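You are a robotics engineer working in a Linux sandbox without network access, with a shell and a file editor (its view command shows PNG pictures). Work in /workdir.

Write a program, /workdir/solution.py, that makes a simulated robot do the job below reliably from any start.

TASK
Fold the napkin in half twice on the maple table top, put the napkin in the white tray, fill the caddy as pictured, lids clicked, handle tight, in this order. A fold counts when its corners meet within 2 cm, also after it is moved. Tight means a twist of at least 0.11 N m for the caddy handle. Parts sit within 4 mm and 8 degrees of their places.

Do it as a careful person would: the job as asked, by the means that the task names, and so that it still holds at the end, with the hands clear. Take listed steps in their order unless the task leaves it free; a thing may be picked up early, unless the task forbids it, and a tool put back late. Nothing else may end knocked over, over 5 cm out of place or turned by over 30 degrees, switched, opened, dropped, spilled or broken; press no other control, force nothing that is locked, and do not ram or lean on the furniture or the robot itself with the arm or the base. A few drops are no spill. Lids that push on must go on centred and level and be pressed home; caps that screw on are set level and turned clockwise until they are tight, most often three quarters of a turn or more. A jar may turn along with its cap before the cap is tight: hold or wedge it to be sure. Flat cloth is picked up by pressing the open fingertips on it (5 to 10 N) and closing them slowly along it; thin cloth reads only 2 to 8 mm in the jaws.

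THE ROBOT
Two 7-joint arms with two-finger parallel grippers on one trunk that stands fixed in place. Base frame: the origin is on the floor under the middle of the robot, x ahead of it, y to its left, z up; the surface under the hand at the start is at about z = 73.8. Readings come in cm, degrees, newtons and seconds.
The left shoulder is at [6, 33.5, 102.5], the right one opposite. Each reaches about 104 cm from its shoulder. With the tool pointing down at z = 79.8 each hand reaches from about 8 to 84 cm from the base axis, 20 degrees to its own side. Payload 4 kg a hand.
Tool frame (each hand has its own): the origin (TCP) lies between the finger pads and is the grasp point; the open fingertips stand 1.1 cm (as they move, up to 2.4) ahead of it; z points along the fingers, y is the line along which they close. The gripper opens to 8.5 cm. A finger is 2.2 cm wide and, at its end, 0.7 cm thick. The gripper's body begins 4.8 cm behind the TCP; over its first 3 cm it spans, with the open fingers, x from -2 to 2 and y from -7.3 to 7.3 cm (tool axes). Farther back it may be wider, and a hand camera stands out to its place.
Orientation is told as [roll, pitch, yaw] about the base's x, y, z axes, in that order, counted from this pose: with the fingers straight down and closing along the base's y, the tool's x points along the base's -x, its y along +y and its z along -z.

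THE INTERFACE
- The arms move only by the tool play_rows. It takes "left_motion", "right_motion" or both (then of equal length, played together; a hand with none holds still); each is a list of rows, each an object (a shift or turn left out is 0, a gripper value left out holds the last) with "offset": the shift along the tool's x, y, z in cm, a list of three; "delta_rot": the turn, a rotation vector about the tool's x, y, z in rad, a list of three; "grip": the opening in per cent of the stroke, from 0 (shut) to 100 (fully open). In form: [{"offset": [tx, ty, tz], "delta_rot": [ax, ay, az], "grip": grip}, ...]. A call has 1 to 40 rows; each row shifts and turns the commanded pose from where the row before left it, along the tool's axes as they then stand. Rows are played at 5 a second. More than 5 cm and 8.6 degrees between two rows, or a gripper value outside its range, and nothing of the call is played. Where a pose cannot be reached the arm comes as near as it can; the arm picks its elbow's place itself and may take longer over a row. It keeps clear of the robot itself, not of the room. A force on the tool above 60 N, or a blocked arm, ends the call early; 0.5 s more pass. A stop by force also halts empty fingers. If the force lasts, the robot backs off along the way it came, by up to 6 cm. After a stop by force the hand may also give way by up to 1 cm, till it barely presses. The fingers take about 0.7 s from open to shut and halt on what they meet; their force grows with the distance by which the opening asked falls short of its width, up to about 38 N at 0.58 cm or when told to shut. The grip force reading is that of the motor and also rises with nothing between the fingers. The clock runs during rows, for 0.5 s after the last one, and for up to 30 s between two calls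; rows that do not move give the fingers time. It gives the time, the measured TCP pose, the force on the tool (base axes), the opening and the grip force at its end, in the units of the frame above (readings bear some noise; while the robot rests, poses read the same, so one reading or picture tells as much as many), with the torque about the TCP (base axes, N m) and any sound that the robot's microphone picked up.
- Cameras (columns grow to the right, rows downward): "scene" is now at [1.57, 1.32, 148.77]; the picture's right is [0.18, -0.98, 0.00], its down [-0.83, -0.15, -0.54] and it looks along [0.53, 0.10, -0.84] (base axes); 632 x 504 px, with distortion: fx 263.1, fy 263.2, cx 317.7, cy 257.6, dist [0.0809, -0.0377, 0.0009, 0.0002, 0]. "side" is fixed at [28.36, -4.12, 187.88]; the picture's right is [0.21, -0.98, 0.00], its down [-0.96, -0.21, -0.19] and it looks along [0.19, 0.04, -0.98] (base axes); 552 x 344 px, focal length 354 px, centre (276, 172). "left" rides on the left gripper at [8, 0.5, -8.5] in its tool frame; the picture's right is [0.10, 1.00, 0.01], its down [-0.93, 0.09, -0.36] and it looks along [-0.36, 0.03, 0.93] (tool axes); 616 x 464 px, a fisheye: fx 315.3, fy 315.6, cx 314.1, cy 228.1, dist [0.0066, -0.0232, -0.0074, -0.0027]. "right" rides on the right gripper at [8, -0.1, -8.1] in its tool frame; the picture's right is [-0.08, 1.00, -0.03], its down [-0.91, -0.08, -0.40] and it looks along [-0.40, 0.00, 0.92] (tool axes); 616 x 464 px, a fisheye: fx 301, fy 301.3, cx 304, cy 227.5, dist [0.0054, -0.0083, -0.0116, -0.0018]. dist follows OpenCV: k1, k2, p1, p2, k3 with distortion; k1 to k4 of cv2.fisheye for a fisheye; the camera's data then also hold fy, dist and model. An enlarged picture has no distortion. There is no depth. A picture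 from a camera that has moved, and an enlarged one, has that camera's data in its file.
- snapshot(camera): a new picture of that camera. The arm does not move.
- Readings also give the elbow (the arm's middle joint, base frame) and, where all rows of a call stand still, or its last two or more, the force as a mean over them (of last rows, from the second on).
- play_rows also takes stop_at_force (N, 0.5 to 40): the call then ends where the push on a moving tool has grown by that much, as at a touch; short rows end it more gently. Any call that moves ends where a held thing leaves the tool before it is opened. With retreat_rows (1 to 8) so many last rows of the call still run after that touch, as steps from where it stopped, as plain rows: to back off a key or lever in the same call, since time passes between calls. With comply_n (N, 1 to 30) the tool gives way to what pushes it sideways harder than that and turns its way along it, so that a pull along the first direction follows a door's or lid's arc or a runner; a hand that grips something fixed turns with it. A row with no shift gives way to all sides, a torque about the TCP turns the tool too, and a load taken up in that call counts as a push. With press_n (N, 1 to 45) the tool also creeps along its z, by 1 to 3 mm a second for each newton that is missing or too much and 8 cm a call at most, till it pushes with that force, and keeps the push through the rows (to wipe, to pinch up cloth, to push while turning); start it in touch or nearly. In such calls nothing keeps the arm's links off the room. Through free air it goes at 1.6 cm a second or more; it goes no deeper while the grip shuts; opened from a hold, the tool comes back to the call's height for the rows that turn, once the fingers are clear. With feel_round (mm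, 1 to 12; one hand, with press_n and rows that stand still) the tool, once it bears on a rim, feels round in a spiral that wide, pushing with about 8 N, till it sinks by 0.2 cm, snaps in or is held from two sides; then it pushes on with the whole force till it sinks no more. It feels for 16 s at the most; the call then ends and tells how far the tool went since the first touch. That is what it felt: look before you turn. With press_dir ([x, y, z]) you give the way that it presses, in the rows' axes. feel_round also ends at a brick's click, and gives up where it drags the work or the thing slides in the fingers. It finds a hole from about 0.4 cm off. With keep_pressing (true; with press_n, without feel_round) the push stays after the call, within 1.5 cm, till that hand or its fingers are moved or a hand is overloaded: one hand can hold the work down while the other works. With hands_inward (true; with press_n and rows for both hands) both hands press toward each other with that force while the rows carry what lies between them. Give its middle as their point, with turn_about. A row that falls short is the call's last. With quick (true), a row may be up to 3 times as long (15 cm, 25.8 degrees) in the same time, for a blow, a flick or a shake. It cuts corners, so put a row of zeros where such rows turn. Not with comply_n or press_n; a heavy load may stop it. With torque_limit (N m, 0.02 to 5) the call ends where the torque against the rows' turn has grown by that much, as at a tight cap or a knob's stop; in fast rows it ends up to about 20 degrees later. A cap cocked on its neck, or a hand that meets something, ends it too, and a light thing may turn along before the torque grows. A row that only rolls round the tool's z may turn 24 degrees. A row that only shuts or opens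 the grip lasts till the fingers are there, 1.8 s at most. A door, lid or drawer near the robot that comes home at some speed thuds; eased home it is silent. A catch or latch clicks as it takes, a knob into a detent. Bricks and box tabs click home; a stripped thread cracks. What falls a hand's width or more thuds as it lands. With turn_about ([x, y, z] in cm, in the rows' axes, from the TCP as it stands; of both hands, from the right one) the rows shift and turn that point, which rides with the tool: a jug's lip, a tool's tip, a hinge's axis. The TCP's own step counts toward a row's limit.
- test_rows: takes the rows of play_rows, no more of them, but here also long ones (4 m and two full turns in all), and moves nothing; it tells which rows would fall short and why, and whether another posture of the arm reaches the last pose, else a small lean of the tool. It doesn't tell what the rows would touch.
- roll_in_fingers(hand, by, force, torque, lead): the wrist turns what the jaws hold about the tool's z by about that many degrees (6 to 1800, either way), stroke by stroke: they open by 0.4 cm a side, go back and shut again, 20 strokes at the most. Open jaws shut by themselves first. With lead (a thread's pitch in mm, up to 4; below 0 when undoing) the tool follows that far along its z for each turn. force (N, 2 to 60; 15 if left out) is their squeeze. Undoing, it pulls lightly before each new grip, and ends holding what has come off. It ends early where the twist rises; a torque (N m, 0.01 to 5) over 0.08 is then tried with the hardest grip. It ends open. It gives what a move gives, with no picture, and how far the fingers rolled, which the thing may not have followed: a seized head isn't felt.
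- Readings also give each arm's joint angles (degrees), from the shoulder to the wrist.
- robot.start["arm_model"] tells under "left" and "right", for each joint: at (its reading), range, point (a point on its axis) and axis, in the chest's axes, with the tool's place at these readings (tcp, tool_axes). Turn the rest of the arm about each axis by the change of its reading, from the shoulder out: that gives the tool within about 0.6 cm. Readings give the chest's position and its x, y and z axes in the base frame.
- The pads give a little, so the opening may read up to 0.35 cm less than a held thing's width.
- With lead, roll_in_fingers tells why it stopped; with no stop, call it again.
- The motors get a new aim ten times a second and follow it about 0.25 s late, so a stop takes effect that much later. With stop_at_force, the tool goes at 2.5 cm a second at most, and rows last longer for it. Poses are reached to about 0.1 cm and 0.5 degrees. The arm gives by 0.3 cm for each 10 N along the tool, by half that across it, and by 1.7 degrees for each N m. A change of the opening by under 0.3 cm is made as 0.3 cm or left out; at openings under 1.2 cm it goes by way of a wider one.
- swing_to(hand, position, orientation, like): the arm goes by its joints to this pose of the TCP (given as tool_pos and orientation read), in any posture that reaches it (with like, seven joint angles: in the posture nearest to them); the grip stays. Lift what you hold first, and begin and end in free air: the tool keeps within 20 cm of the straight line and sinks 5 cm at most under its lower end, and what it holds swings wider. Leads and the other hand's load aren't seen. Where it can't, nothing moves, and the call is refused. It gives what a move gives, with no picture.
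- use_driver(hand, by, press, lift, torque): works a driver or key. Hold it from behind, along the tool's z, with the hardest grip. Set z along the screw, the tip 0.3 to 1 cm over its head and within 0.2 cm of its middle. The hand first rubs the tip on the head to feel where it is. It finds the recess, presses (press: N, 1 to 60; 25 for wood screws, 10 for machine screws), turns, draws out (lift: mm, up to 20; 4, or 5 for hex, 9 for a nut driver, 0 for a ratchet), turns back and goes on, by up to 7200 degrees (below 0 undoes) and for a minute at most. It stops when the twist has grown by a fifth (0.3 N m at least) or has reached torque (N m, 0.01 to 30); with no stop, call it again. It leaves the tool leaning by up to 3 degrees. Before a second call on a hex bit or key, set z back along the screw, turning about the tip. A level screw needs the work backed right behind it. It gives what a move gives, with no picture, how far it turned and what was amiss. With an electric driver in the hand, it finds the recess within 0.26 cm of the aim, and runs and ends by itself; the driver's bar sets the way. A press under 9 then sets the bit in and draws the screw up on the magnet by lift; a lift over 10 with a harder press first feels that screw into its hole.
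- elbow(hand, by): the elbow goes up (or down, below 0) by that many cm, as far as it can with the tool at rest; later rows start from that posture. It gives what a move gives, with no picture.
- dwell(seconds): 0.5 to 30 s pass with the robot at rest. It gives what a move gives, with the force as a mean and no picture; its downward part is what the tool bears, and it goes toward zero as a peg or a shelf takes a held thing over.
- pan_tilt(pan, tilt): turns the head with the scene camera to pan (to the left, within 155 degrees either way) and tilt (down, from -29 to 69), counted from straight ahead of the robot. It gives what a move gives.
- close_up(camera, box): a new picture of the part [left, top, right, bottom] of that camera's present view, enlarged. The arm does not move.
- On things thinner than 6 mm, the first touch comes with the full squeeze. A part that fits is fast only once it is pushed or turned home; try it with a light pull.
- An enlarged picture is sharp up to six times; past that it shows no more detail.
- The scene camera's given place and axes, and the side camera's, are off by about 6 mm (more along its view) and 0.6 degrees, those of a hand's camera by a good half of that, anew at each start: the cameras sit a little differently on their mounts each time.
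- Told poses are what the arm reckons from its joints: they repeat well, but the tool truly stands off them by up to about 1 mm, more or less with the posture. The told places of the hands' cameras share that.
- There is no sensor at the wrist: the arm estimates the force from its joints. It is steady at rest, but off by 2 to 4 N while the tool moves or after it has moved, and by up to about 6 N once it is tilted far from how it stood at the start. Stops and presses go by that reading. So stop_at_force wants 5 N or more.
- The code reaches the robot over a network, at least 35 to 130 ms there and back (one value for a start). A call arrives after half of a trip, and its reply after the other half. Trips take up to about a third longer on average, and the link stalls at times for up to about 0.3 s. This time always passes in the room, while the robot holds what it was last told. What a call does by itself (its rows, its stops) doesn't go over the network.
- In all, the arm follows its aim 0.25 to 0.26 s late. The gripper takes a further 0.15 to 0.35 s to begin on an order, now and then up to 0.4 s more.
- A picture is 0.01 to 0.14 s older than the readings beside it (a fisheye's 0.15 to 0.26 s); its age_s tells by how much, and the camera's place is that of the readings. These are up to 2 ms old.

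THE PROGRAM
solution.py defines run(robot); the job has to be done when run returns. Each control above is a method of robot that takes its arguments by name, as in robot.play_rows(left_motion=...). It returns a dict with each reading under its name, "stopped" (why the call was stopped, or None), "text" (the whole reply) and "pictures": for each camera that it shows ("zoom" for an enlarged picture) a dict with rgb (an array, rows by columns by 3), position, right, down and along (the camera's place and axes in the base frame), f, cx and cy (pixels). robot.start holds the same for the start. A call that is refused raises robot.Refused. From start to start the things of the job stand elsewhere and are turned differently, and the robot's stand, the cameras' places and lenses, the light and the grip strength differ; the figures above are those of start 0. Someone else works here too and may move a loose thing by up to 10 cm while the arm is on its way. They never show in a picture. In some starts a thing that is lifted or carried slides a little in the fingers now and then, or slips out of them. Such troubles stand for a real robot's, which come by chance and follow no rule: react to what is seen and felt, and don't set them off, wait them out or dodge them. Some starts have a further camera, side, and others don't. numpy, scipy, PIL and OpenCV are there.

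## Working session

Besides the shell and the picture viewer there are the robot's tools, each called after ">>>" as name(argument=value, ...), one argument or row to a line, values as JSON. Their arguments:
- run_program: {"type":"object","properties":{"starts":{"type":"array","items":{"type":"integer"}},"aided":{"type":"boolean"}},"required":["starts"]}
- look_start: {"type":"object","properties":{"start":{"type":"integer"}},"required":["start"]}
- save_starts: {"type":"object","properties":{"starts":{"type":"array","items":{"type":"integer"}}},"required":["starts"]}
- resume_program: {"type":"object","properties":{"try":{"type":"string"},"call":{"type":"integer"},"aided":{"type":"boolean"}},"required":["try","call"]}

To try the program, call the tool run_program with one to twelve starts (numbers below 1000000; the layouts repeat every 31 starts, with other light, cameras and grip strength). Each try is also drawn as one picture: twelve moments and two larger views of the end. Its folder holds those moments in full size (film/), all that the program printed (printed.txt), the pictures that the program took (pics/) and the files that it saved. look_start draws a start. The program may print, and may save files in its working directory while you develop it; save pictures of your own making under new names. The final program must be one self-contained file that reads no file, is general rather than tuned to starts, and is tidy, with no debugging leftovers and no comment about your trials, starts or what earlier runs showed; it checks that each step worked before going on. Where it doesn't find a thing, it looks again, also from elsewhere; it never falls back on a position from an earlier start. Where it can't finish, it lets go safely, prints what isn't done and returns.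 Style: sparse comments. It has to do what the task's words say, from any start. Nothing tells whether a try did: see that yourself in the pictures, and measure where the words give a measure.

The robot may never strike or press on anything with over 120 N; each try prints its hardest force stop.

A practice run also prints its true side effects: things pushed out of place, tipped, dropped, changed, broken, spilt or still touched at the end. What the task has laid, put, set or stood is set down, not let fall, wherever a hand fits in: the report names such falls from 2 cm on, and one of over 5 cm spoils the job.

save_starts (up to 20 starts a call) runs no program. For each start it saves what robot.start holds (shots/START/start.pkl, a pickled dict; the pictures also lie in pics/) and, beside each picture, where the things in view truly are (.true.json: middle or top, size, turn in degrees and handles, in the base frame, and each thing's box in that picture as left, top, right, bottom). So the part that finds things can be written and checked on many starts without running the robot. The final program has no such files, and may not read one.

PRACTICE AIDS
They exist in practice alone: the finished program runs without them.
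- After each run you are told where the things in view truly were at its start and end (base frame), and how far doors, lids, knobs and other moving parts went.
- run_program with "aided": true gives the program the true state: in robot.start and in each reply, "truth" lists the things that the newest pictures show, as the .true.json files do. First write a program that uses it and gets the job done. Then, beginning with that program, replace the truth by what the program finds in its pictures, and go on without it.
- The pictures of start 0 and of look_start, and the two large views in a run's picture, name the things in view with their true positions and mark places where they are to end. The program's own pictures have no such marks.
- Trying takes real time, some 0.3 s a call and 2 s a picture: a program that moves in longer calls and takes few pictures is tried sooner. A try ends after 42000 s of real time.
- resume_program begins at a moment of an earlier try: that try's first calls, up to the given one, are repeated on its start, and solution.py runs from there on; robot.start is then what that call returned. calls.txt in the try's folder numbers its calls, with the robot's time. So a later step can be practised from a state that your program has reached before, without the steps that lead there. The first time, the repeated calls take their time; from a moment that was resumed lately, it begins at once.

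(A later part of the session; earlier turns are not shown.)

```bash
cd /workdir && sed -n 850,1010p runs/156_start218/log.txt | cut -c1-190; cat dev/devlib.py | head -90
```

```text
  #702 play_rows  r0.9 t1515.6 R [67.96, -27.3, 85.42] [0.0, 0.0, 54.6] F[-0.2, 0.1, 0.6] g4.37 j[27, 60, 54, 62, -46, 78, -105] 
  #703 play_rows  r2.9 t1520.1 R [67.93, -27.31, 85.43] [0.1, 0.0, -40.1] F[-0.3, 1.0, 0.6] g4.37 j[-15, 63, -55, 59, 48, 78, 109] 
  #704 snapshot {'camera': 'right'} r0.6 t  
  #705 play_rows  r0.6 t1521.1 R [68.0, -27.21, 85.53] [0.1, 0.0, -40.2] F[-0.3, 0.0, 0.1] g4.37 j[-15, 63, -55, 59, 48, 78, 109] 
  #706 play_rows  r1.2 t1522.4 R [67.99, -27.25, 85.55] [0.1, 0.0, -40.2] F[-0.9, -0.5, 0.6] g2.76 j[-15, 63, -55, 59, 48, 78, 109] 
  #707 play_rows  r0.8 t1523.2 R [67.98, -27.25, 85.55] [0.1, 0.0, -40.2] F[-0.7, -0.3, 2.2] g2.76 j[-15, 63, -55, 59, 48, 78, 109] 
  #708 play_rows  r5.5 t1527.5 R [68.02, -27.21, 85.48] [0.0, -0.2, 55.8] F[0.0, -0.7, 1.3] g2.76 j[29, 62, 61, 62, -52, 81, -102] 
  #709 play_rows  r0.9 t1528.7 R [67.98, -27.19, 85.38] [0.0, -0.2, 55.8] F[0.7, -0.6, 0.3] g4.39 j[29, 62, 61, 62, -52, 81, -101] 
  #710 play_rows  r2.7 t1533.0 R [68.03, -27.24, 85.37] [0.0, -0.1, -42.6] F[0.2, 0.1, 1.0] g4.39 j[-16, 64, -59, 59, 51, 80, 105] 
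  #711 snapshot {'camera': 'right'} r0.7 t  
  #712 play_rows  r0.6 t1534.0 R [67.84, -27.27, 85.61] [0.0, -0.1, -42.9] F[0.7, -0.7, 0.3] g4.39 j[-16, 64, -58, 59, 51, 80, 105] 
  #713 play_rows  r1.6 t1535.8 R [67.84, -27.17, 85.6] [-0.1, 0.3, -42.8] F[0.6, 1.0, 0.1] g2.76 j[-16, 64, -58, 59, 51, 80, 105] 
  #714 play_rows {'press_n': 6} r1.4 t1537.0 R [67.88, -27.14, 85.59] [-0.1, 0.3, -66.6] F[-1.0, 1.9, 5.3] g2.76 j[-15, 62, -54, 59, 46, 78, 83] 
  #715 play_rows {'press_n': 6} r1.4 t1538.2 R [67.95, -27.12, 85.6] [-0.1, 0.3, -90.6] F[-1.3, 3.0, 6.1] g2.76 j[-13, 61, -49, 59, 42, 76, 61] 
  #716 play_rows {'press_n': 6} r1.4 t1539.4 R [68.0, -27.13, 85.59] [0.0, 0.2, -114.8] F[0.8, 2.2, 5.5] g2.76 j[-12, 59, -44, 59, 38, 74, 39] 
  #717 play_rows {'press_n': 6} r1.4 t1540.5 R [68.04, -27.15, 85.57] [-0.1, 0.4, -139.1] F[1.3, 2.2, 6.4] g2.76 j[-10, 57, -38, 59, 33, 72, 17] 
  #718 play_rows {'press_n': 6} r1.3 t1541.7 R [68.07, -27.2, 85.56] [-0.2, 0.3, -162.8] F[0.4, 2.0, 4.6] g2.76 j[-8, 56, -33, 60, 28, 71, -4] 
  #719 play_rows {'press_n': 6} r1.3 t1542.9 R [68.09, -27.28, 85.53] [-0.2, 0.2, 173.2] F[-0.8, 1.2, 7.1] g2.76 j[-6, 55, -27, 60, 23, 70, -25] 
  #720 play_rows {'press_n': 6} r1.3 t1544.1 R [68.07, -27.32, 85.52] [-0.1, 0.1, 149.0] F[0.2, -0.3, 5.0] g2.76 j[-4, 54, -21, 60, 18, 69, -46] 
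  #721 play_rows {'press_n': 6} r1.4 t1545.2 R [68.02, -27.35, 85.54] [-0.1, 0.1, 124.9] F[0.3, -0.9, 4.7] g2.76 j[-1, 53, -15, 60, 13, 68, -68] 
  #722 play_rows {'press_n': 6} r1.4 t1546.4 R [67.97, -27.37, 85.53] [0.0, 0.1, 101.2] F[-1.5, -0.9, 4.9] g2.76 j[1, 52, -9, 60, 8, 68, -88] 
  #723 play_rows {'press_n': 6} r1.4 t1547.6 R [67.92, -27.35, 85.51] [0.0, 0.1, 77.3] F[-2.5, -1.6, 6.5] g2.76 j[4, 52, -3, 60, 3, 68, -109] 
  #724 play_rows  r1.2 t1549.2 R [67.91, -27.37, 85.51] [0.0, 0.1, 77.4] F[-0.5, -0.2, 0.8] g4.39 j[4, 52, -3, 60, 2, 68, -109] 
  #725 play_rows  r2.9 t1554.1 R [67.92, -27.22, 85.15] [0.3, 0.2, -13.3] F[0.1, -0.1, 1.2] g4.39 j[-18, 68, -69, 59, 60, 84, 131] 
  #726 snapshot {'camera': 'right'} r0.7 t  
  #727 play_rows  r0.7 t1555.2 R [67.96, -27.35, 85.63] [-0.2, 0.2, -13.5] F[-0.4, 0.5, -0.8] g4.39 j[-18, 68, -68, 58, 60, 85, 131] 
  #728 play_rows  r1.0 t1556.5 R [67.88, -27.32, 85.7] [-0.1, -0.1, -13.4] F[-0.7, 1.0, 2.7] g2.76 j[-18, 68, -68, 59, 60, 85, 131] 
  #729 play_rows {'press_n': 6} r1.3 t1557.7 R [67.88, -27.33, 85.69] [-0.1, -0.1, -37.3] F[-1.2, 0.1, 4.9] g2.76 j[-17, 66, -64, 59, 56, 83, 109] 
  #730 play_rows {'press_n': 6} r1.4 t1558.9 R [67.87, -27.33, 85.68] [-0.2, -0.1, -61.2] F[-2.1, -0.3, 7.4] g2.76 j[-16, 64, -60, 59, 52, 81, 86] 
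  #731 play_rows {'press_n': 6} r1.4 t1560.0 R [67.93, -27.4, 85.62] [-0.1, -0.1, -84.8] F[-1.1, -0.5, 5.2] g2.71 j[-15, 63, -55, 59, 48, 79, 65] 
  #732 play_rows {'press_n': 6} r1.6 t1561.2 R [67.93, -27.39, 85.48] [0.1, -0.1, -109.1] F[-0.8, 0.6, 4.2] g2.76 j[-14, 61, -50, 59, 44, 76, 42] 
  #733 play_rows {'press_n': 6} r1.4 t1562.4 R [67.89, -27.43, 85.34] [0.2, -0.4, -133.0] F[-0.7, -1.0, 4.5] g2.76 j[-12, 59, -45, 59, 39, 75, 20] 
  #734 play_rows {'press_n': 6} r1.3 t1563.6 R [67.87, -27.4, 85.25] [0.1, 0.0, -157.2] F[1.1, -0.8, 5.0] g2.71 j[-11, 58, -39, 60, 34, 73, -2] 
  #735 play_rows {'press_n': 6} r1.5 t1564.8 R [67.89, -27.42, 85.12] [0.1, 0.1, 178.8] F[-0.1, 0.2, 4.6] g2.76 j[-9, 56, -34, 60, 30, 71, -23] 
  #736 play_rows {'press_n': 6} r1.5 t1565.9 R [67.86, -27.4, 85.0] [0.1, 0.2, 155.1] F[-1.2, -0.6, 5.2] g2.76 j[-7, 55, -28, 60, 25, 69, -44] 
  #737 play_rows {'press_n': 6} r1.3 t1567.1 R [67.9, -27.47, 84.9] [-0.1, 0.4, 130.8] F[0.5, -0.6, 5.4] g2.69 j[-4, 54, -22, 61, 19, 68, -66] 
  #738 play_rows {'press_n': 6} r1.4 t1568.3 R [67.86, -27.4, 84.76] [0.0, 0.2, 106.9] F[-0.8, -0.4, 3.1] g2.76 j[-2, 54, -16, 61, 14, 67, -86] 
  #739 play_rows {'press_n': 6} r1.3 t1569.5 R [67.91, -27.37, 84.64] [-0.2, 0.2, 83.1] F[-0.7, 0.7, 4.3] g2.71 j[1, 53, -10, 61, 9, 67, -107] 
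  #740 play_rows  r0.9 t1570.6 R [67.92, -27.37, 84.43] [-0.1, 0.2, 82.6] F[0.4, 1.3, 0.2] g4.44 j[1, 53, -10, 61, 9, 66, -108] 
  #741 play_rows  r3.0 t1575.5 R [67.89, -27.36, 84.51] [-0.3, 0.0, -9.9] F[0.2, -0.3, 1.1] g4.44 j[-17, 68, -66, 60, 58, 82, 135] 
  #742 snapshot {'camera': 'right'} r0.6 t  
  #743 play_rows  r0.8 t1576.9 R [67.86, -27.14, 85.54] [0.3, -0.1, -10.0] F[-0.8, -0.6, 0.5] g4.44 j[-18, 67, -66, 59, 58, 83, 135] 
  #744 play_rows  r1.2 t1578.2 R [67.84, -27.15, 85.53] [0.2, -0.1, -10.0] F[-1.1, -1.2, 0.5] g2.76 j[-18, 67, -66, 59, 58, 83, 135] 
  #745 play_rows {'press_n': 6} r1.4 t1579.4 R [67.87, -27.07, 85.43] [0.2, -0.1, -33.7] F[-1.1, 0.6, 4.4] g2.69 j[-17, 65, -62, 60, 54, 81, 113] 
  #746 play_rows {'press_n': 6} r1.4 t1580.6 R [67.9, -27.14, 85.3] [0.1, -0.2, -57.3] F[-0.7, -0.5, 5.5] g2.76 j[-16, 63, -57, 60, 50, 79, 91] 
  #747 play_rows {'press_n': 6} r1.5 t1581.7 R [67.85, -27.16, 85.18] [0.2, 0.0, -81.4] F[1.2, 0.3, 3.1] g2.71 j[-15, 62, -52, 60, 46, 77, 68] 
  #748 play_rows {'press_n': 6} r1.5 t1582.9 R [67.89, -27.14, 85.06] [0.3, 0.0, -105.7] F[0.8, 0.2, 4.0] g2.69 j[-13, 60, -47, 60, 41, 75, 46] 
  #749 play_rows {'press_n': 6} r1.5 t1584.1 R [67.89, -27.15, 84.92] [0.1, 0.0, -129.5] F[-0.7, 0.4, 6.1] g2.76 j[-11, 59, -42, 60, 37, 73, 25] 
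  #750 play_rows {'press_n': 6} r1.4 t1585.3 R [67.84, -27.17, 84.81] [0.0, 0.1, -153.6] F[-0.1, -0.6, 4.8] g2.71 j[-10, 57, -36, 60, 32, 71, 3] 
  #751 play_rows {'press_n': 6} r1.2 t1586.4 R [67.84, -27.22, 84.67] [-0.1, 0.4, -177.8] F[1.1, -0.3, 4.5] g2.69 j[-8, 56, -31, 61, 27, 69, -18] 
  #752 play_rows {'press_n': 6} r1.5 t1587.7 R [67.87, -27.16, 84.54] [-0.1, 0.1, 158.4] F[0.0, -0.4, 4.6] g2.76 j[-5, 55, -25, 61, 22, 68, -40] 
  #753 play_rows {'press_n': 6} r1.4 t1588.9 R [67.8, -27.15, 84.46] [-0.1, 0.0, 134.7] F[0.3, -0.1, 4.7] g2.69 j[-3, 54, -19, 61, 17, 67, -60] 
  #754 play_rows {'press_n': 6} r1.1 t1589.8 R [67.83, -27.16, 84.45] [-0.1, 0.1, 131.7] F[-0.2, -0.4, 5.7] g2.71 j[-3, 54, -18, 61, 16, 67, -63] 
  #755 play_rows {'press_n': 6} r1.1 t1590.8 R [67.88, -27.14, 84.44] [-0.1, 0.3, 129.0] F[-0.4, -0.8, 5.6] g2.71 j[-2, 54, -17, 61, 15, 67, -66] 
  #756 play_rows {'press_n': 6} r1.1 t1591.7 R [67.85, -27.11, 84.43] [-0.1, 0.2, 125.8] F[-1.4, -1.7, 7.3] g2.71 j[-2, 54, -17, 61, 15, 67, -68] 
  #757 play_rows {'press_n': 6} r1.1 t1592.7 R [67.86, -27.09, 84.41] [-0.1, 0.1, 122.8] F[0.3, -0.5, 5.3] g2.71 j[-2, 54, -16, 61, 14, 67, -71] 
  #758 play_rows {'press_n': 6} r1.0 t1593.6 R [67.87, -27.12, 84.39] [-0.1, 0.3, 119.6] F[-0.8, 0.1, 5.3] g2.76 j[-1, 54, -15, 61, 13, 67, -74] 
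  #759 play_rows {'press_n': 6} r1.0 t1594.6 R [67.88, -27.13, 84.38] [0.1, 0.1, 116.6] F[-0.9, 0.2, 5.1] g2.76 j[-1, 54, -14, 61, 13, 67, -76] 
  #760 play_rows {'press_n': 6} r1.0 t1595.5 R [67.87, -27.14, 84.36] [-0.2, 0.2, 113.4] F[0.3, 0.5, 4.3] g2.76 j[-1, 53, -14, 61, 12, 66, -79] 
  #761 play_rows {'press_n': 6} r1.0 t1596.5 R [67.87, -27.16, 84.34] [-0.1, 0.1, 110.3] F[-1.7, 0.1, 7.5] g2.71 j[0, 53, -13, 61, 11, 66, -82] 
  #762 play_rows {'press_n': 6} r0.9 t1597.4 R [67.85, -27.17, 84.3] [0.1, -0.1, 107.3] F[-1.1, -0.1, 5.5] g2.71 j[0, 54, -12, 61, 10, 67, -84] 
  #763 play_rows {'press_n': 6} r1.0 t1598.3 R [67.84, -27.2, 84.29] [0.0, 0.0, 104.3] F[-2.5, -0.6, 5.6] g2.69 j[0, 53, -11, 61, 10, 66, -87] 
twists [0.   0.07 0.06 0.05 0.   0.17 0.01 0.06 0.17 0.35] 0.17
  #764 play_rows {'press_n': 6} r1.3 t1599.5 R [67.83, -27.15, 84.14] [-0.2, 0.0, 80.6] F[0.3, -0.4, 4.7] g2.76 j[3, 53, -5, 62, 5, 66, -107] 
  #765 play_rows {'press_n': 6} r1.0 t1600.5 R [67.82, -27.15, 84.12] [-0.2, 0.0, 77.5] F[-0.7, -0.2, 5.9] g2.76 j[3, 53, -4, 62, 4, 66, -110] 
  #766 play_rows {'press_n': 6} r1.0 t1601.4 R [67.81, -27.14, 84.11] [-0.2, 0.0, 74.4] F[-0.6, -0.1, 4.5] g2.71 j[4, 53, -4, 62, 3, 65, -113] 
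  #767 play_rows {'press_n': 6} r1.0 t1602.3 R [67.8, -27.12, 84.09] [-0.2, 0.0, 71.1] F[-1.2, -0.7, 5.8] g2.71 j[4, 53, -3, 62, 2, 65, -116] 
  #768 play_rows {'press_n': 6} r1.0 t1603.3 R [67.75, -27.1, 84.07] [-0.2, -0.1, 68.2] F[-1.1, -0.2, 5.9] g2.69 j[4, 53, -2, 62, 2, 65, -118] 
  #769 play_rows {'press_n': 6} r1.0 t1604.2 R [67.75, -27.09, 84.05] [-0.2, -0.2, 65.2] F[-1.2, 0.0, 6.0] g2.69 j[5, 52, -1, 62, 1, 65, -121] 
  #770 play_rows {'press_n': 6} r1.0 t1605.2 R [67.74, -27.08, 84.04] [-0.2, -0.2, 62.7] F[-0.8, -0.2, 5.0] g2.69 j[5, 52, -1, 62, 0, 65, -123] 
  #771 play_rows {'press_n': 6} r1.1 t1606.1 R [67.79, -27.09, 84.03] [-0.2, -0.3, 59.4] F[0.2, -0.7, 5.0] g2.69 j[5, 52, 0, 62, 0, 65, -126] 
  #772 play_rows {'press_n': 6} r1.2 t1607.1 R [67.87, -27.11, 84.03] [-0.1, -0.3, 56.7] F[0.5, 0.4, 5.4] g2.69 j[6, 53, 1, 62, -1, 65, -128] 
  #773 play_rows {'press_n': 6} r1.1 t1608.0 R [67.81, -27.17, 84.01] [-0.2, -0.2, 53.6] F[-0.2, -0.1, 5.9] g2.69 j[6, 53, 2, 62, -2, 65, -131] 
  #774 play_rows {'press_n': 6} r1.3 t1609.1 R [67.9, -27.12, 84.02] [-0.1, -0.1, 50.5] F[1.3, -0.8, 5.3] g2.69 j[6, 53, 2, 62, -2, 66, -134] 
twists [0.   0.07 0.06 0.05 0.   0.17 0.01 0.06 0.17 0.35 0.17] 0.14
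  #775 play_rows  r1.5 t1610.6 R [67.89, -27.12, 84.01] [-0.1, -0.1, 50.5] F[0.6, -0.1, 0.5] g4.44 j[6, 53, 3, 62, -2, 66, -133] 
  #776 play_rows  r3.9 t1616.1 R [67.86, -27.14, 83.66] [0.3, 0.2, -16.3] F[-0.8, 0.2, 0.6] g4.44 j[-18, 70, -70, 60, 62, 84, 127] 
  #777 snapshot {'camera': 'right'} r0.7 t  
  #778 play_rows  r0.6 t1617.0 R [67.93, -26.95, 85.67] [-0.2, -0.3, -16.4] F[-0.7, 0.0, -0.7] g4.44 j[-18, 68, -70, 59, 62, 85, 127] 
  #779 play_rows  r1.0 t1618.4 R [67.93, -26.94, 85.68] [-0.2, -0.3, -16.4] F[-0.4, 0.0, -0.5] g2.76 j[-18, 68, -70, 59, 62, 85, 127] 
  #780 play_rows {'press_n': 6} r1.6 t1619.8 R [68.0, -26.98, 85.58] [0.0, -0.5, -39.8] F[0.5, -0.6, 5.3] g2.71 j[-17, 67, -66, 59, 58, 83, 105] 
  #781 play_rows {'press_n': 6} r1.2 t1621.0 R [68.03, -26.91, 85.42] [0.0, -0.5, -64.0] F[-0.9, -0.2, 6.2] g2.76 j[-16, 65, -62, 59, 54, 81, 82] 
  #782 play_rows {'press_n': 6} r1.3 t1622.2 R [68.0, -26.95, 85.31] [0.2, -0.3, -88.1] F[0.7, -0.9, 3.5] g2.76 j[-15, 64, -57, 59, 50, 79, 60] 
  #783 play_rows {'press_n': 6} r1.3 t1623.4 R [68.05, -26.95, 85.21] [0.1, -0.4, -112.1] F[-0.9, 0.6, 3.4] g2.69 j[-14, 62, -52, 59, 46, 77, 38] 
  #784 play_rows {'press_n': 6} r1.2 t1624.5 R [68.05, -26.92, 85.06] [0.3, 0.1, -136.5] F[1.6, 1.3, 6.5] g2.76 j[-13, 60, -47, 60, 41, 75, 15] 
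  #785 play_rows {'press_n': 6} r1.3 t1625.7 R [68.06, -26.96, 84.94] [0.2, 0.0, -159.9] F[0.0, -0.1, 5.9] g2.76 j[-11, 59, -42, 59, 37, 73, -6] 
  #786 play_rows {'press_n': 6} r1.3 t1626.9 R [68.03, -26.94, 84.84] [0.3, 0.2, 175.7] F[0.2, -0.9, 4.7] g2.69 j[-9, 57, -36, 60, 32, 71, -28] 
  #787 play_rows {'press_n': 6} r1.3 t1628.1 R [68.0, -26.97, 84.71] [0.0, 0.4, 151.9] F[0.0, -0.2, 4.5] g2.76 j[-7, 56, -30, 60, 27, 69, -49] 
  #788 play_rows {'press_n': 6} r1.3 t1629.2 R [67.99, -26.98, 84.58] [-0.1, 0.2, 127.8] F[0.2, -0.5, 5.5] g2.71 j[-5, 55, -24, 60, 22, 68, -70] 
  #789 play_rows {'press_n': 6} r1.3 t1630.4 R [67.99, -26.99, 84.5] [-0.3, 0.3, 103.8] F[0.1, 0.6, 5.1] g2.69 j[-2, 54, -18, 61, 16, 67, -91] 
  #790 play_rows {'press_n': 6} r1.4 t1631.6 R [68.0, -26.97, 84.38] [-0.1, 0.4, 79.9] F[-0.8, -1.4, 4.2] g2.76 j[0, 54, -12, 61, 11, 67, -112] 
  #791 play_rows  r1.1 t1632.9 R [68.0, -26.97, 84.24] [-0.1, 0.3, 79.4] F[-0.7, -0.4, 1.0] g4.39 j[0, 54, -12, 61, 11, 67, -112] 
  #792 play_rows  r2.9 t1638.0 R [68.0, -26.95, 84.24] [-0.2, -0.3, -7.9] F[-1.2, -0.2, 1.0] g4.37 j[-18, 70, -71, 60, 64, 85, 135] 
  #793 snapshot {'camera': 'right'} r0.7 t  
  #794 play_rows  r0.6 t1638.9 R [68.02, -26.95, 85.64] [-0.2, 0.2, -8.1] F[-0.3, 0.3, 1.3] g4.37 j[-18, 69, -72, 58, 63, 87, 136] 
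  #795 play_rows  r1.0 t1640.3 R [68.03, -26.9, 85.69] [-0.1, 0.2, -8.1] F[-0.2, 0.7, 1.2] g2.76 j[-18, 69, -72, 58, 63, 87, 136] 
  #796 play_rows {'press_n': 6} r1.6 t1641.4 R [68.02, -26.89, 85.6] [0.0, -0.1, -31.4] F[-0.7, -0.8, 4.4] g2.71 j[-17, 68, -68, 59, 59, 84, 113] 
  #797 play_rows {'press_n': 6} r1.8 t1642.7 R [68.01, -26.91, 85.48] [0.0, 0.0, -55.5] F[-0.7, 0.5, 4.1] g2.76 j[-16, 66, -63, 59, 55, 82, 90] 
  #798 play_rows {'press_n': 6} r1.6 t1643.9 R [68.02, -26.91, 85.34] [-0.1, 0.0, -79.6] F[1.0, 0.4, 4.1] g2.76 j[-16, 64, -59, 59, 51, 80, 68] 
  #799 play_rows {'press_n': 6} r1.6 t1645.2 R [68.0, -26.96, 85.22] [0.0, -0.1, -103.5] F[-1.0, 0.4, 5.3] g2.71 j[-14, 63, -54, 59, 47, 78, 46] 
  #800 play_rows {'press_n': 6} r1.5 t1646.3 R [68.0, -26.94, 85.09] [0.0, 0.0, -127.7] F[0.0, -0.1, 3.7] g2.76 j[-13, 61, -49, 59, 43, 76, 24] 
  #801 play_rows {'press_n': 6} r1.7 t1647.6 R [68.03, -26.92, 84.97] [0.0, 0.1, -151.4] F[1.2, -0.3, 3.9] g2.76 j[-12, 60, -44, 59, 38, 74, 2] 
  #802 play_rows {'press_n': 6} r1.8 t1648.8 R [67.99, -26.91, 84.88] [0.0, -0.1, -175.3] F[-0.6, 1.3, 4.9] g2.69 j[-10, 58, -38, 59, 33, 72, -19] 
  #803 play_rows {'press_n': 6} r1.5 t1650.0 R [68.0, -26.94, 84.75] [0.0, 0.2, 160.3] F[0.1, -1.2, 5.2] g2.76 j[-8, 56, -32, 60, 28, 70, -41] 
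  #804 play_rows {'press_n': 6} r1.5 t1651.1 R [68.03, -26.98, 84.63] [-0.2, 0.0, 136.6] F[0.9, -0.9, 4.3] g2.71 j[-6, 56, -27, 60, 23, 69, -62] 
  #805 play_rows {'press_n': 6} r1.4 t1652.3 R [68.02, -26.96, 84.53] [-0.2, 0.0, 112.2] F[1.9, -0.2, 5.6] g2.69 j[-3, 54, -20, 60, 18, 68, -84] 
  #806 play_rows {'press_n': 6} r1.5 t1653.5 R [67.99, -26.97, 84.39] [0.0, 0.1, 88.4] F[-0.2, 0.5, 4.1] g2.76 j[-1, 54, -14, 60, 13, 67, -104] 
  #807 play_rows {'press_n': 6} r1.4 t1654.7 R [68.06, -26.95, 84.29] [-0.1, 0.1, 64.5] F[-0.4, 0.1, 3.5] g2.71 j[2, 53, -8, 61, 7, 66, -125] 
  #808 play_rows  r1.0 t1655.8 R [67.99, -26.92, 84.16] [0.4, 0.2, 64.0] F[-0.3, 0.4, 0.4] g4.44 j[2, 54, -8, 60, 7, 67, -126] 
  #809 play_rows  r3.1 t1661.0 R [67.99, -26.9, 84.11] [0.1, 0.1, -10.4] F[-0.8, 0.3, 1.1] g4.44 j[-18, 69, -69, 60, 61, 84, 133] 
  #810 snapshot {'camera': 'right'} r0.8 t  
  #811 play_rows  r0.6 t1662.0 R [67.83, -27.04, 85.67] [0.1, 0.0, -10.6] F[-0.2, 0.7, -0.2] g4.44 j[-18, 68, -69, 59, 60, 85, 134] 
  #812 play_rows  r1.6 t1663.9 R [67.86, -27.01, 85.69] [-0.2, 0.1, -10.7] F[-0.7, 1.3, 1.0] g2.76 j[-17, 68, -69, 59, 60, 85, 134] 
  #813 play_rows {'press_n': 6} r1.4 t1665.0 R [67.91, -26.97, 85.57] [0.0, -0.2, -33.8] F[-2.3, -2.0, 6.0] g2.76 j[-17, 66, -65, 59, 57, 83, 112] 
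  #814 play_rows {'press_n': 6} r1.5 t1666.2 R [67.91, -26.96, 85.45] [0.0, 0.1, -58.2] F[-0.7, -0.2, 4.0] g2.69 j[-16, 64, -60, 59, 52, 80, 89] 
  #815 play_rows {'press_n': 6} r1.5 t1667.5 R [67.91, -27.0, 85.33] [0.0, 0.0, -82.0] F[-0.2, -0.8, 4.6] g2.76 j[-15, 63, -56, 59, 48, 78, 67] 
  #816 play_rows {'press_n': 6} r1.4 t1668.7 R [67.89, -27.0, 85.21] [0.1, 0.1, -106.1] F[0.1, -0.7, 4.3] g2.71 j[-14, 61, -50, 60, 44, 76, 44] 
  #817 play_rows {'press_n': 6} r1.1 t1669.6 R [67.91, -26.98, 85.19] [0.2, 0.0, -109.0] F[-1.4, -1.7, 6.5] g2.76 j[-14, 61, -50, 60, 44, 76, 42] 
  #818 play_rows {'press_n': 6} r1.2 t1670.5 R [67.92, -27.0, 85.18] [0.1, 0.1, -111.9] F[-0.5, -0.9, 4.9] g2.76 j[-14, 61, -49, 60, 43, 76, 39] 
  #819 play_rows {'press_n': 6} r1.1 t1671.5 R [67.89, -26.98, 85.17] [0.3, -0.2, -114.9] F[0.2, -0.9, 4.0] g2.76 j[-13, 61, -48, 60, 43, 76, 36] 
  #820 play_rows {'press_n': 6} r1.1 t1672.4 R [67.91, -26.96, 85.13] [0.2, -0.1, -118.1] F[-0.7, 0.4, 5.9] g2.76 j[-13, 60, -48, 60, 42, 75, 33] 
  #821 play_rows {'press_n': 6} r1.1 t1673.4 R [67.92, -26.97, 85.12] [0.2, 0.0, -121.1] F[-1.9, -0.6, 6.0] g2.76 j[-13, 60, -47, 60, 41, 75, 31] 
  #822 play_rows {'press_n': 6} r1.2 t1674.3 R [67.91, -27.0, 85.1] [0.0, 0.1, -124.2] F[-1.2, -0.8, 5.6] g2.76 j[-13, 60, -47, 60, 41, 75, 28] 
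  #823 play_rows {'press_n': 6} r1.2 t1675.3 R [67.92, -26.98, 85.09] [0.3, 0.2, -127.3] F[1.3, -0.8, 5.0] g2.71 j[-13, 60, -46, 60, 40, 74, 25] 
  #824 play_rows {'press_n': 6} r1.1 t1676.2 R [67.97, -26.99, 85.09] [0.3, 0.0, -130.4] F[-0.3, -1.2, 6.3] g2.71 j[-12, 60, -45, 60, 40, 74, 22] 
  #825 play_rows {'press_n': 6} r1.3 t1677.3 R [67.97, -27.0, 85.07] [0.0, 0.1, -133.1] F[0.0, -0.5, 5.3] g2.69 j[-12, 60, -45, 60, 39, 74, 20] 
  #826 play_rows {'press_n': 6} r1.2 t1678.2 R [67.96, -27.01, 85.06] [0.1, -0.2, -136.0] F[0.1, -0.8, 5.8] g2.69 j[-12, 59, -44, 59, 38, 74, 17] 
twists [0.   0.06 0.02 0.17 0.2 ] 0.11
  #827 play_rows {'press_n': 6} r1.3 t1679.4 R [67.92, -27.08, 84.93] [0.0, 0.2, -160.3] F[0.9, -0.3, 5.1] g2.76 j[-10, 58, -38, 60, 34, 72, -5] 
  #828 play_rows {'press_n': 6} r1.4 t1680.6 R [67.86, -27.01, 84.82] [0.0, -0.1, 175.7] F[-1.4, -0.7, 5.3] g2.76 j[-8, 57, -33, 60, 29, 71, -26] 
  #829 play_rows {'press_n': 6} r1.5 t1681.7 R [67.86, -27.07, 84.71] [0.1, 0.1, 151.8] F[-0.1, -0.9, 4.3] g2.69 j[-6, 55, -27, 60, 24, 69, -47] 
  #830 play_rows {'press_n': 6} r1.5 t1682.9 R [67.91, -27.03, 84.56] [0.1, -0.1, 128.0] F[-0.1, -1.4, 4.5] g2.76 j[-4, 55, -21, 60, 18, 68, -68] 
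  #831 play_rows {'press_n': 6} r1.4 t1684.1 R [67.86, -26.98, 84.43] [0.0, 0.1, 104.0] F[-0.6, -1.3, 5.7] g2.71 j[-1, 54, -15, 61, 13, 67, -89] 
  #832 play_rows {'press_n': 6} r1.5 t1685.3 R [67.8, -27.05, 84.33] [-0.1, 0.0, 79.7] F[-1.4, 0.0, 4.8] g2.69 j[2, 53, -9, 61, 8, 66, -110] 
  #833 play_rows  r1.5 t1687.0 R [67.8, -27.05, 84.33] [-0.1, 0.0, 79.7] F[0.1, 0.3, 0.9] g4.44 j[2, 53, -9, 62, 8, 66, -110] 
  #834 play_rows  r3.4 t1692.1 R [67.89, -27.0, 84.12] [0.1, 0.0, -10.0] F[-0.7, 0.4, 0.4] g4.44 j[-17, 67, -63, 60, 56, 81, 135] 
  #835 snapshot {'camera': 'right'} r0.7 t  
  #836 play_rows  r0.6 t1693.1 R [67.8, -26.72, 85.66] [0.0, 0.0, -10.1] F[-0.1, -0.1, -1.2] g4.44 j[-16, 66, -63, 59, 55, 82, 136] 
  #837 play_rows  r1.6 t1695.0 R [67.82, -26.69, 85.66] [-0.3, 0.0, -10.1] F[-0.3, 0.0, -0.6] g2.71 j[-16, 66, -63, 59, 55, 82, 136] 
  #838 play_rows {'press_n': 6} r1.4 t1696.1 R [67.87, -26.7, 85.51] [0.0, -0.2, -33.6] F[-0.7, 1.4, 5.3] g2.76 j[-16, 64, -59, 59, 52, 80, 113] 
  #839 play_rows {'press_n': 6} r1.3 t1697.3 R [67.89, -26.66, 85.38] [0.1, -0.1, -57.6] F[0.9, -0.1, 4.0] g2.76 j[-14, 62, -54, 59, 48, 78, 91] 
  #840 play_rows {'press_n': 6} r1.3 t1698.5 R [67.88, -26.68, 85.25] [0.1, -0.3, -81.9] F[1.6, 0.0, 5.2] g2.69 j[-13, 61, -49, 60, 43, 76, 69] 
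  #841 play_rows {'press_n': 6} r1.4 t1699.7 R [67.89, -26.7, 85.12] [0.2, -0.1, -105.7] F[-1.5, -0.1, 6.0] g2.76 j[-12, 59, -44, 60, 39, 74, 47] 
  #842 play_rows {'press_n': 6} r1.3 t1700.8 R [67.87, -26.69, 84.99] [0.2, 0.1, -129.6] F[-1.7, -1.1, 5.1] g2.71 j[-10, 58, -39, 60, 34, 72, 26] 
  #843 play_rows {'press_n': 6} r1.0 t1701.8 R [67.89, -26.67, 84.97] [0.2, -0.1, -132.4] F[-1.6, 0.2, 5.5] g2.76 j[-10, 58, -38, 60, 34, 72, 23] 
  #844 play_rows {'press_n': 6} r1.1 t1702.7 R [67.9, -26.69, 84.96] [0.1, 0.1, -135.5] F[0.5, -0.1, 6.3] g2.76 j[-10, 58, -38, 60, 33, 72, 20] 
  #845 play_rows {'press_n': 6} r1.0 t1703.7 R [67.91, -26.67, 84.95] [0.3, -0.1, -138.6] F[-1.8, -1.2, 5.8] g2.76 j[-9, 57, -37, 60, 32, 72, 18] 
  #846 play_rows {'press_n': 6} r1.0 t1704.6 R [67.9, -26.73, 84.94] [0.0, -0.1, -141.6] F[-3.0, -1.0, 6.5] g2.76 j[-9, 57, -36, 60, 32, 72, 15] 
  #847 play_rows {'press_n': 6} r1.0 t1705.5 R [67.92, -26.71, 84.93] [0.1, 0.1, -144.9] F[-0.7, -1.2, 5.3] g2.76 j[-9, 57, -35, 60, 31, 71, 12] 
  #848 play_rows {'press_n': 6} r1.0 t1706.5 R [67.89, -26.74, 84.92] [0.2, 0.1, -147.7] F[0.2, -1.2, 4.9] g2.76 j[-8, 57, -34, 60, 30, 71, 9] 
  #849 play_rows {'press_n': 6} r1.1 t1707.4 R [67.89, -26.74, 84.9] [0.3, -0.1, -151.1] F[0.2, -0.7, 6.0] g2.71 j[-8, 57, -34, 60, 30, 71, 6] 
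  #850 play_rows {'press_n': 6} r1.1 t1708.4 R [67.9, -26.76, 84.89] [0.1, 0.0, -154.0] F[0.5, -0.1, 5.5] g2.69 j[-8, 57, -33, 60, 29, 71, 4] 
  #851 play_rows {'press_n': 6} r1.3 t1709.4 R [67.86, -26.77, 84.87] [0.2, 0.0, -156.7] F[1.2, -0.7, 5.3] g2.69 j[-8, 56, -32, 60, 28, 70, 1] 
  #852 play_rows {'press_n': 6} r1.0 t1710.4 R [67.89, -26.77, 84.86] [0.2, 0.2, -159.3] F[0.2, -0.9, 5.6] g2.71 j[-8, 56, -32, 60, 28, 70, -1] 
twists [ 0.    0.13  0.12 -0.1   0.15  0.3 ] 0.1
  #853 play_rows {'press_n': 6} r1.4 t1711.5 R [67.9, -26.76, 84.76] [0.0, 0.2, 176.4] F[0.8, -1.5, 5.1] g2.71 j[-5, 55, -26, 60, 23, 69, -22] 
  #854 play_rows {'press_n': 6} r1.4 t1712.7 R [67.84, -26.71, 84.59] [0.1, 0.1, 152.2] F[-1.9, 0.0, 5.6] g2.76 j[-3, 54, -20, 61, 18, 68, -44] 
  #855 play_rows {'press_n': 6} r1.5 t1713.9 R [67.8, -26.75, 84.5] [0.2, 0.3, 128.2] F[-1.6, -0.8, 4.8] g2.69 j[0, 54, -14, 61, 12, 67, -65] 
  #856 play_rows {'press_n': 6} r1.6 t1715.1 R [67.84, -26.72, 84.39] [-0.1, 0.1, 104.2] F[-0.5, -1.2, 3.9] g2.76 j[2, 53, -8, 61, 7, 66, -86] 
  #857 play_rows {'press_n': 6} r1.4 t1716.2 R [67.85, -26.71, 84.27] [-0.2, 0.3, 80.1] F[0.0, -0.7, 4.3] g2.71 j[5, 53, -2, 61, 2, 66, -107] 
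  #858 play_rows  r1.0 t1717.4 R [67.81, -26.69, 84.07] [-0.1, 0.2, 80.1] F[0.1, 0.2, 1.0] g4.44 j[5, 53, -2, 62, 2, 66, -107] 


# ---- dev helpers ----
import time, pickle, os, re
_LOG = open('log.txt', 'w', buffering=1)
np.set_printoptions(precision=2, suppress=True, linewidth=200)
def log(*a): _LOG.write(' '.join(map(str,a))+'\n')
def print(*a): log('PRINT',SPY.n,*a)
class Spy:
    def __init__(s, robot):
        s._r = robot; s.Refused = robot.Refused; s.n = 0; s.t0 = time.time(); s.truth = {}
        s.resumed = None
        s.start = robot.start
        if 'arm_model' not in robot.start or robot.start.get('time_s', 1) > 0:
            k = int(re.search(r'start(\d+)', os.getcwd()).group(1))
            s.start = pickle.load(open(f'/workdir/dev/starts/{k}.pkl', 'rb')); s.resumed = robot.start
        else:
            k = int(re.search(r'start(\d+)', os.getcwd()).group(1))
            pickle.dump(dict(robot.start), open(f'/workdir/dev/starts/{k}.pkl', 'wb'))
        s.k = k; s.begin = s.now = robot.start.get('time_s', 0)
        for t in (s.start.get('truth') or []) + (robot.start.get('truth') or []): s.truth[t['name']] = t
    def over(s): return s.now > s.begin + P.get('cap', 600)
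    def __getattr__(s, name):
        def f(**kw):
            t = time.time(); s.n += 1
            try: o = getattr(s._r, name)(**kw)
            except s.Refused as e:
                log(f'  #{s.n} {name} REFUSED {e}'); raise
            if s.resumed is not None and not s.begin: s.begin = o.get('time_s', 0)
            s.now = o.get('time_s', s.now)
            for th in o.get('truth') or []: s.truth[th['name']] = th
            hs = [h for h in ('left', 'right') if h + '_motion' in kw or kw.get('hand') == h]
            ex = ' '.join(f"{h[0].upper()} {o[h+'_tool_pos']} {o[h+'_orientation']} F{o[h+'_force']} g{o[h+'_finger_gap']} j{[round(x) for x in o[h+'_joint angles']]}" for h in hs if h + '_tool_pos' in o)
            opt = {k: v for k, v in kw.items() if 'motion' not in k and k not in ('hand', 'position', 'orientation', 'like')}
            log(f"  #{s.n} {name} {opt or ''} r{time.time()-t:.1f} t{o.get('time_s','')} {ex} {(o.get('stopped') or '')[:150]}")
            return o
        return f
def dev_bot(robot):
    global SPY
    SPY = Spy(robot); bot = Bot(SPY)
    if SPY.resumed is not None:
        bot.state.update(SPY.resumed)
        if 'left_tool_pos' not in SPY.resumed: bot.wait(0.5)
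        bot.look('scene')
    return bot
def nap(tag=''):
    n = SPY.truth.get('napkin')
    if n: log('NAP', tag, n['own_corners'], 'open', n['lies_open'], 'top', n['top_z'], {k: v for k, v in n.items() if k not in ('own_corners', 'lies_open', 'top_z', 'box', 'name', 'corners')})
    return n and np.array(n['own_corners'])

FS=[]
_fi=Folder.__init__
def _finit(s,p): _fi(s,p); FS[:]=[s]
Folder.__init__=_finit
def checkpoint(site,tag):
    """state for resume_program"""
    b=site.bot; plain=lambda s:s and tuple(s)
    d=dict(errors=b.errors,whites=b.whites,wood=b.wood,table=dict(site.table.__dict__),caddy=plain(site.caddy),tray=plain(site.tray),parts={n:tuple(p) for n,p in site.parts.items()},
           fitted=site.fitted,ahead=site.ahead,arm=site.arm.name,heap=site.heap,n=SPY.n,F=[(f.folds,f.place and (f.place.arm.name,f.place.corner,f.place.yaw+90*f.place.arm.side),f.corners_toward) for f in FS])
    pickle.dump(d,open(f'state_{tag}.pkl','wb'))
def restore(site,path):
    d=pickle.load(open(path,'rb')); b=site.bot
    b.errors,b.whites,b.wood=d['errors'],d['whites'],d['wood']; site.table=Table.__new__(Table); site.table.__dict__.update(d['table'])
    site.caddy,site.tray=Sighting(*d['caddy']),Sighting(*d['tray']); site.parts={n:Sighting(*p) for n,p in d['parts'].items()}
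    site.fitted,site.ahead,site.arm,site.heap=d['fitted'],d['ahead'],getattr(b,d['arm']),d['heap']; SPY.n+=d['n']
def check(site):
    T=SPY.truth
    nm=lambda n:'caddy handle' if n[1]=='wooden' else n[1]+(' sprinkle shaker' if n[0].endswith('shaker') else ' shaker lid')
    if T: log('CHECK z %.2f'%(site.table.z-T['maple table top']['top'][2]),len(site.parts),np.array([norm(p.xy-T[nm(n)]['centre'][:2]) for n,p in site.parts.items() if nm(n) in T]))
def guarded(f):
    def run(robot):
        try: f(dev_bot(robot))
        except Exception:
            import traceback; log(traceback.format_exc())
    return run
SHOTS=[0]
def snapshot(site):
    """table-aligned top view with mask outline and corners"""
    tb,c=site.table,site.cloth; k=0.14
    S,Tt=np.meshgrid(np.arange(42,-4,-k),np.arange(80,20,-k),indexing='ij')
    xy=tb.corner+S[...,None]*tb.inward+Tt[...,None]*tb.leftward
    im=c.view.sample(np.dstack([xy,np.full(S.shape,tb.z+.2)])).copy()
    m=c.read(c.mask,xy)>0.5; im[m&~ndimage.binary_erosion(m)]=(0,255,0)
    px=lambda p:tuple(int(v) for v in ((np.array([42,80])-tb.local(p))/k)[::-1])
    for q in c.corners: cv2.circle(im,px(q.xy),7,(255,0,0),1)
    n=SPY.truth.get('napkin')
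    if n:
        cs=np.array(n['own_corners'])
        for i,p in enumerate(cs): cv2.putText(im,str(i),px(p),0,0.45,(255,255,0),1)
        D=np.linalg.norm(cs[:,None]-cs,axis=2)
```

```bash
cd /workdir && ls runs/156_start218 | head -30; cat runs/156_start218/printed.txt | cut -c1-400 | tail -20; for k in 219 221 225 229 230 234 236 239 243 245; do echo "== $k"; grep "press_n': 6}" runs/156_start$k/log.txt | tail -14 | sed -E 's/.*[LR] \[[^,]*, [^,]*, ([0-9.]*)\].*/\1/' | tr '\n' ' '; echo; done
```

```text
calls.txt
film
film.png
log.txt
pics
printed.txt
solution.py
state_0.pkl
state_1.pkl
state_10.pkl
state_11.pkl
state_12.pkl
state_13.pkl
state_14.pkl
state_15.pkl
state_16.pkl
state_17.pkl
state_18.pkl
state_19.pkl
state_2.pkl
state_20.pkl
state_21.pkl
state_22.pkl
state_23.pkl
state_24.pkl
state_25.pkl
state_26.pkl
state_27.pkl
state_28.pkl
state_29.pkl
== 219
84.32 84.17 84.05 83.92 83.91 83.9 83.89 83.89 83.88 83.86 83.84 83.81 83.78 83.77 
== 221
85.76 85.75 85.76 85.63 85.61 85.6 85.58 85.57 85.56 85.53 85.52 85.53 85.52 85.52 
== 225
85.1 85.08 85.16 85.08 85.07 85.06 85.05 85.03 85.02 85.02 85.01 85.01 85.01 85.0 
== 229
86.23 86.2 86.19 86.16 86.15 86.12 86.11 86.1 86.12 86.11 86.09 86.08 86.08 86.07 
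== 230
84.17 84.06 84.81 84.68 84.67 84.66 84.65 84.64 84.63 84.61 84.6 84.59 84.58 84.57 
== 234
85.34 85.34 85.41 85.28 85.27 85.26 85.24 85.22 85.2 85.18 85.16 85.14 85.12 85.11 
== 236
85.21 85.25 85.15 85.03 85.03 85.02 85.0 84.98 84.96 84.94 84.92 84.91 84.9 84.89 
== 239
84.35 84.34 84.41 84.34 84.32 84.31 84.31 84.29 84.27 84.24 84.22 84.21 84.2 84.19 
== 243
84.22 84.3 84.29 84.25 84.23 84.21 84.21 84.19 84.17 84.14 84.13 84.11 84.09 84.06 
== 245
85.22 85.2 85.15 85.08 85.07 85.07 85.07 85.05 85.06 85.07 85.06 85.05 85.05 85.04 
```

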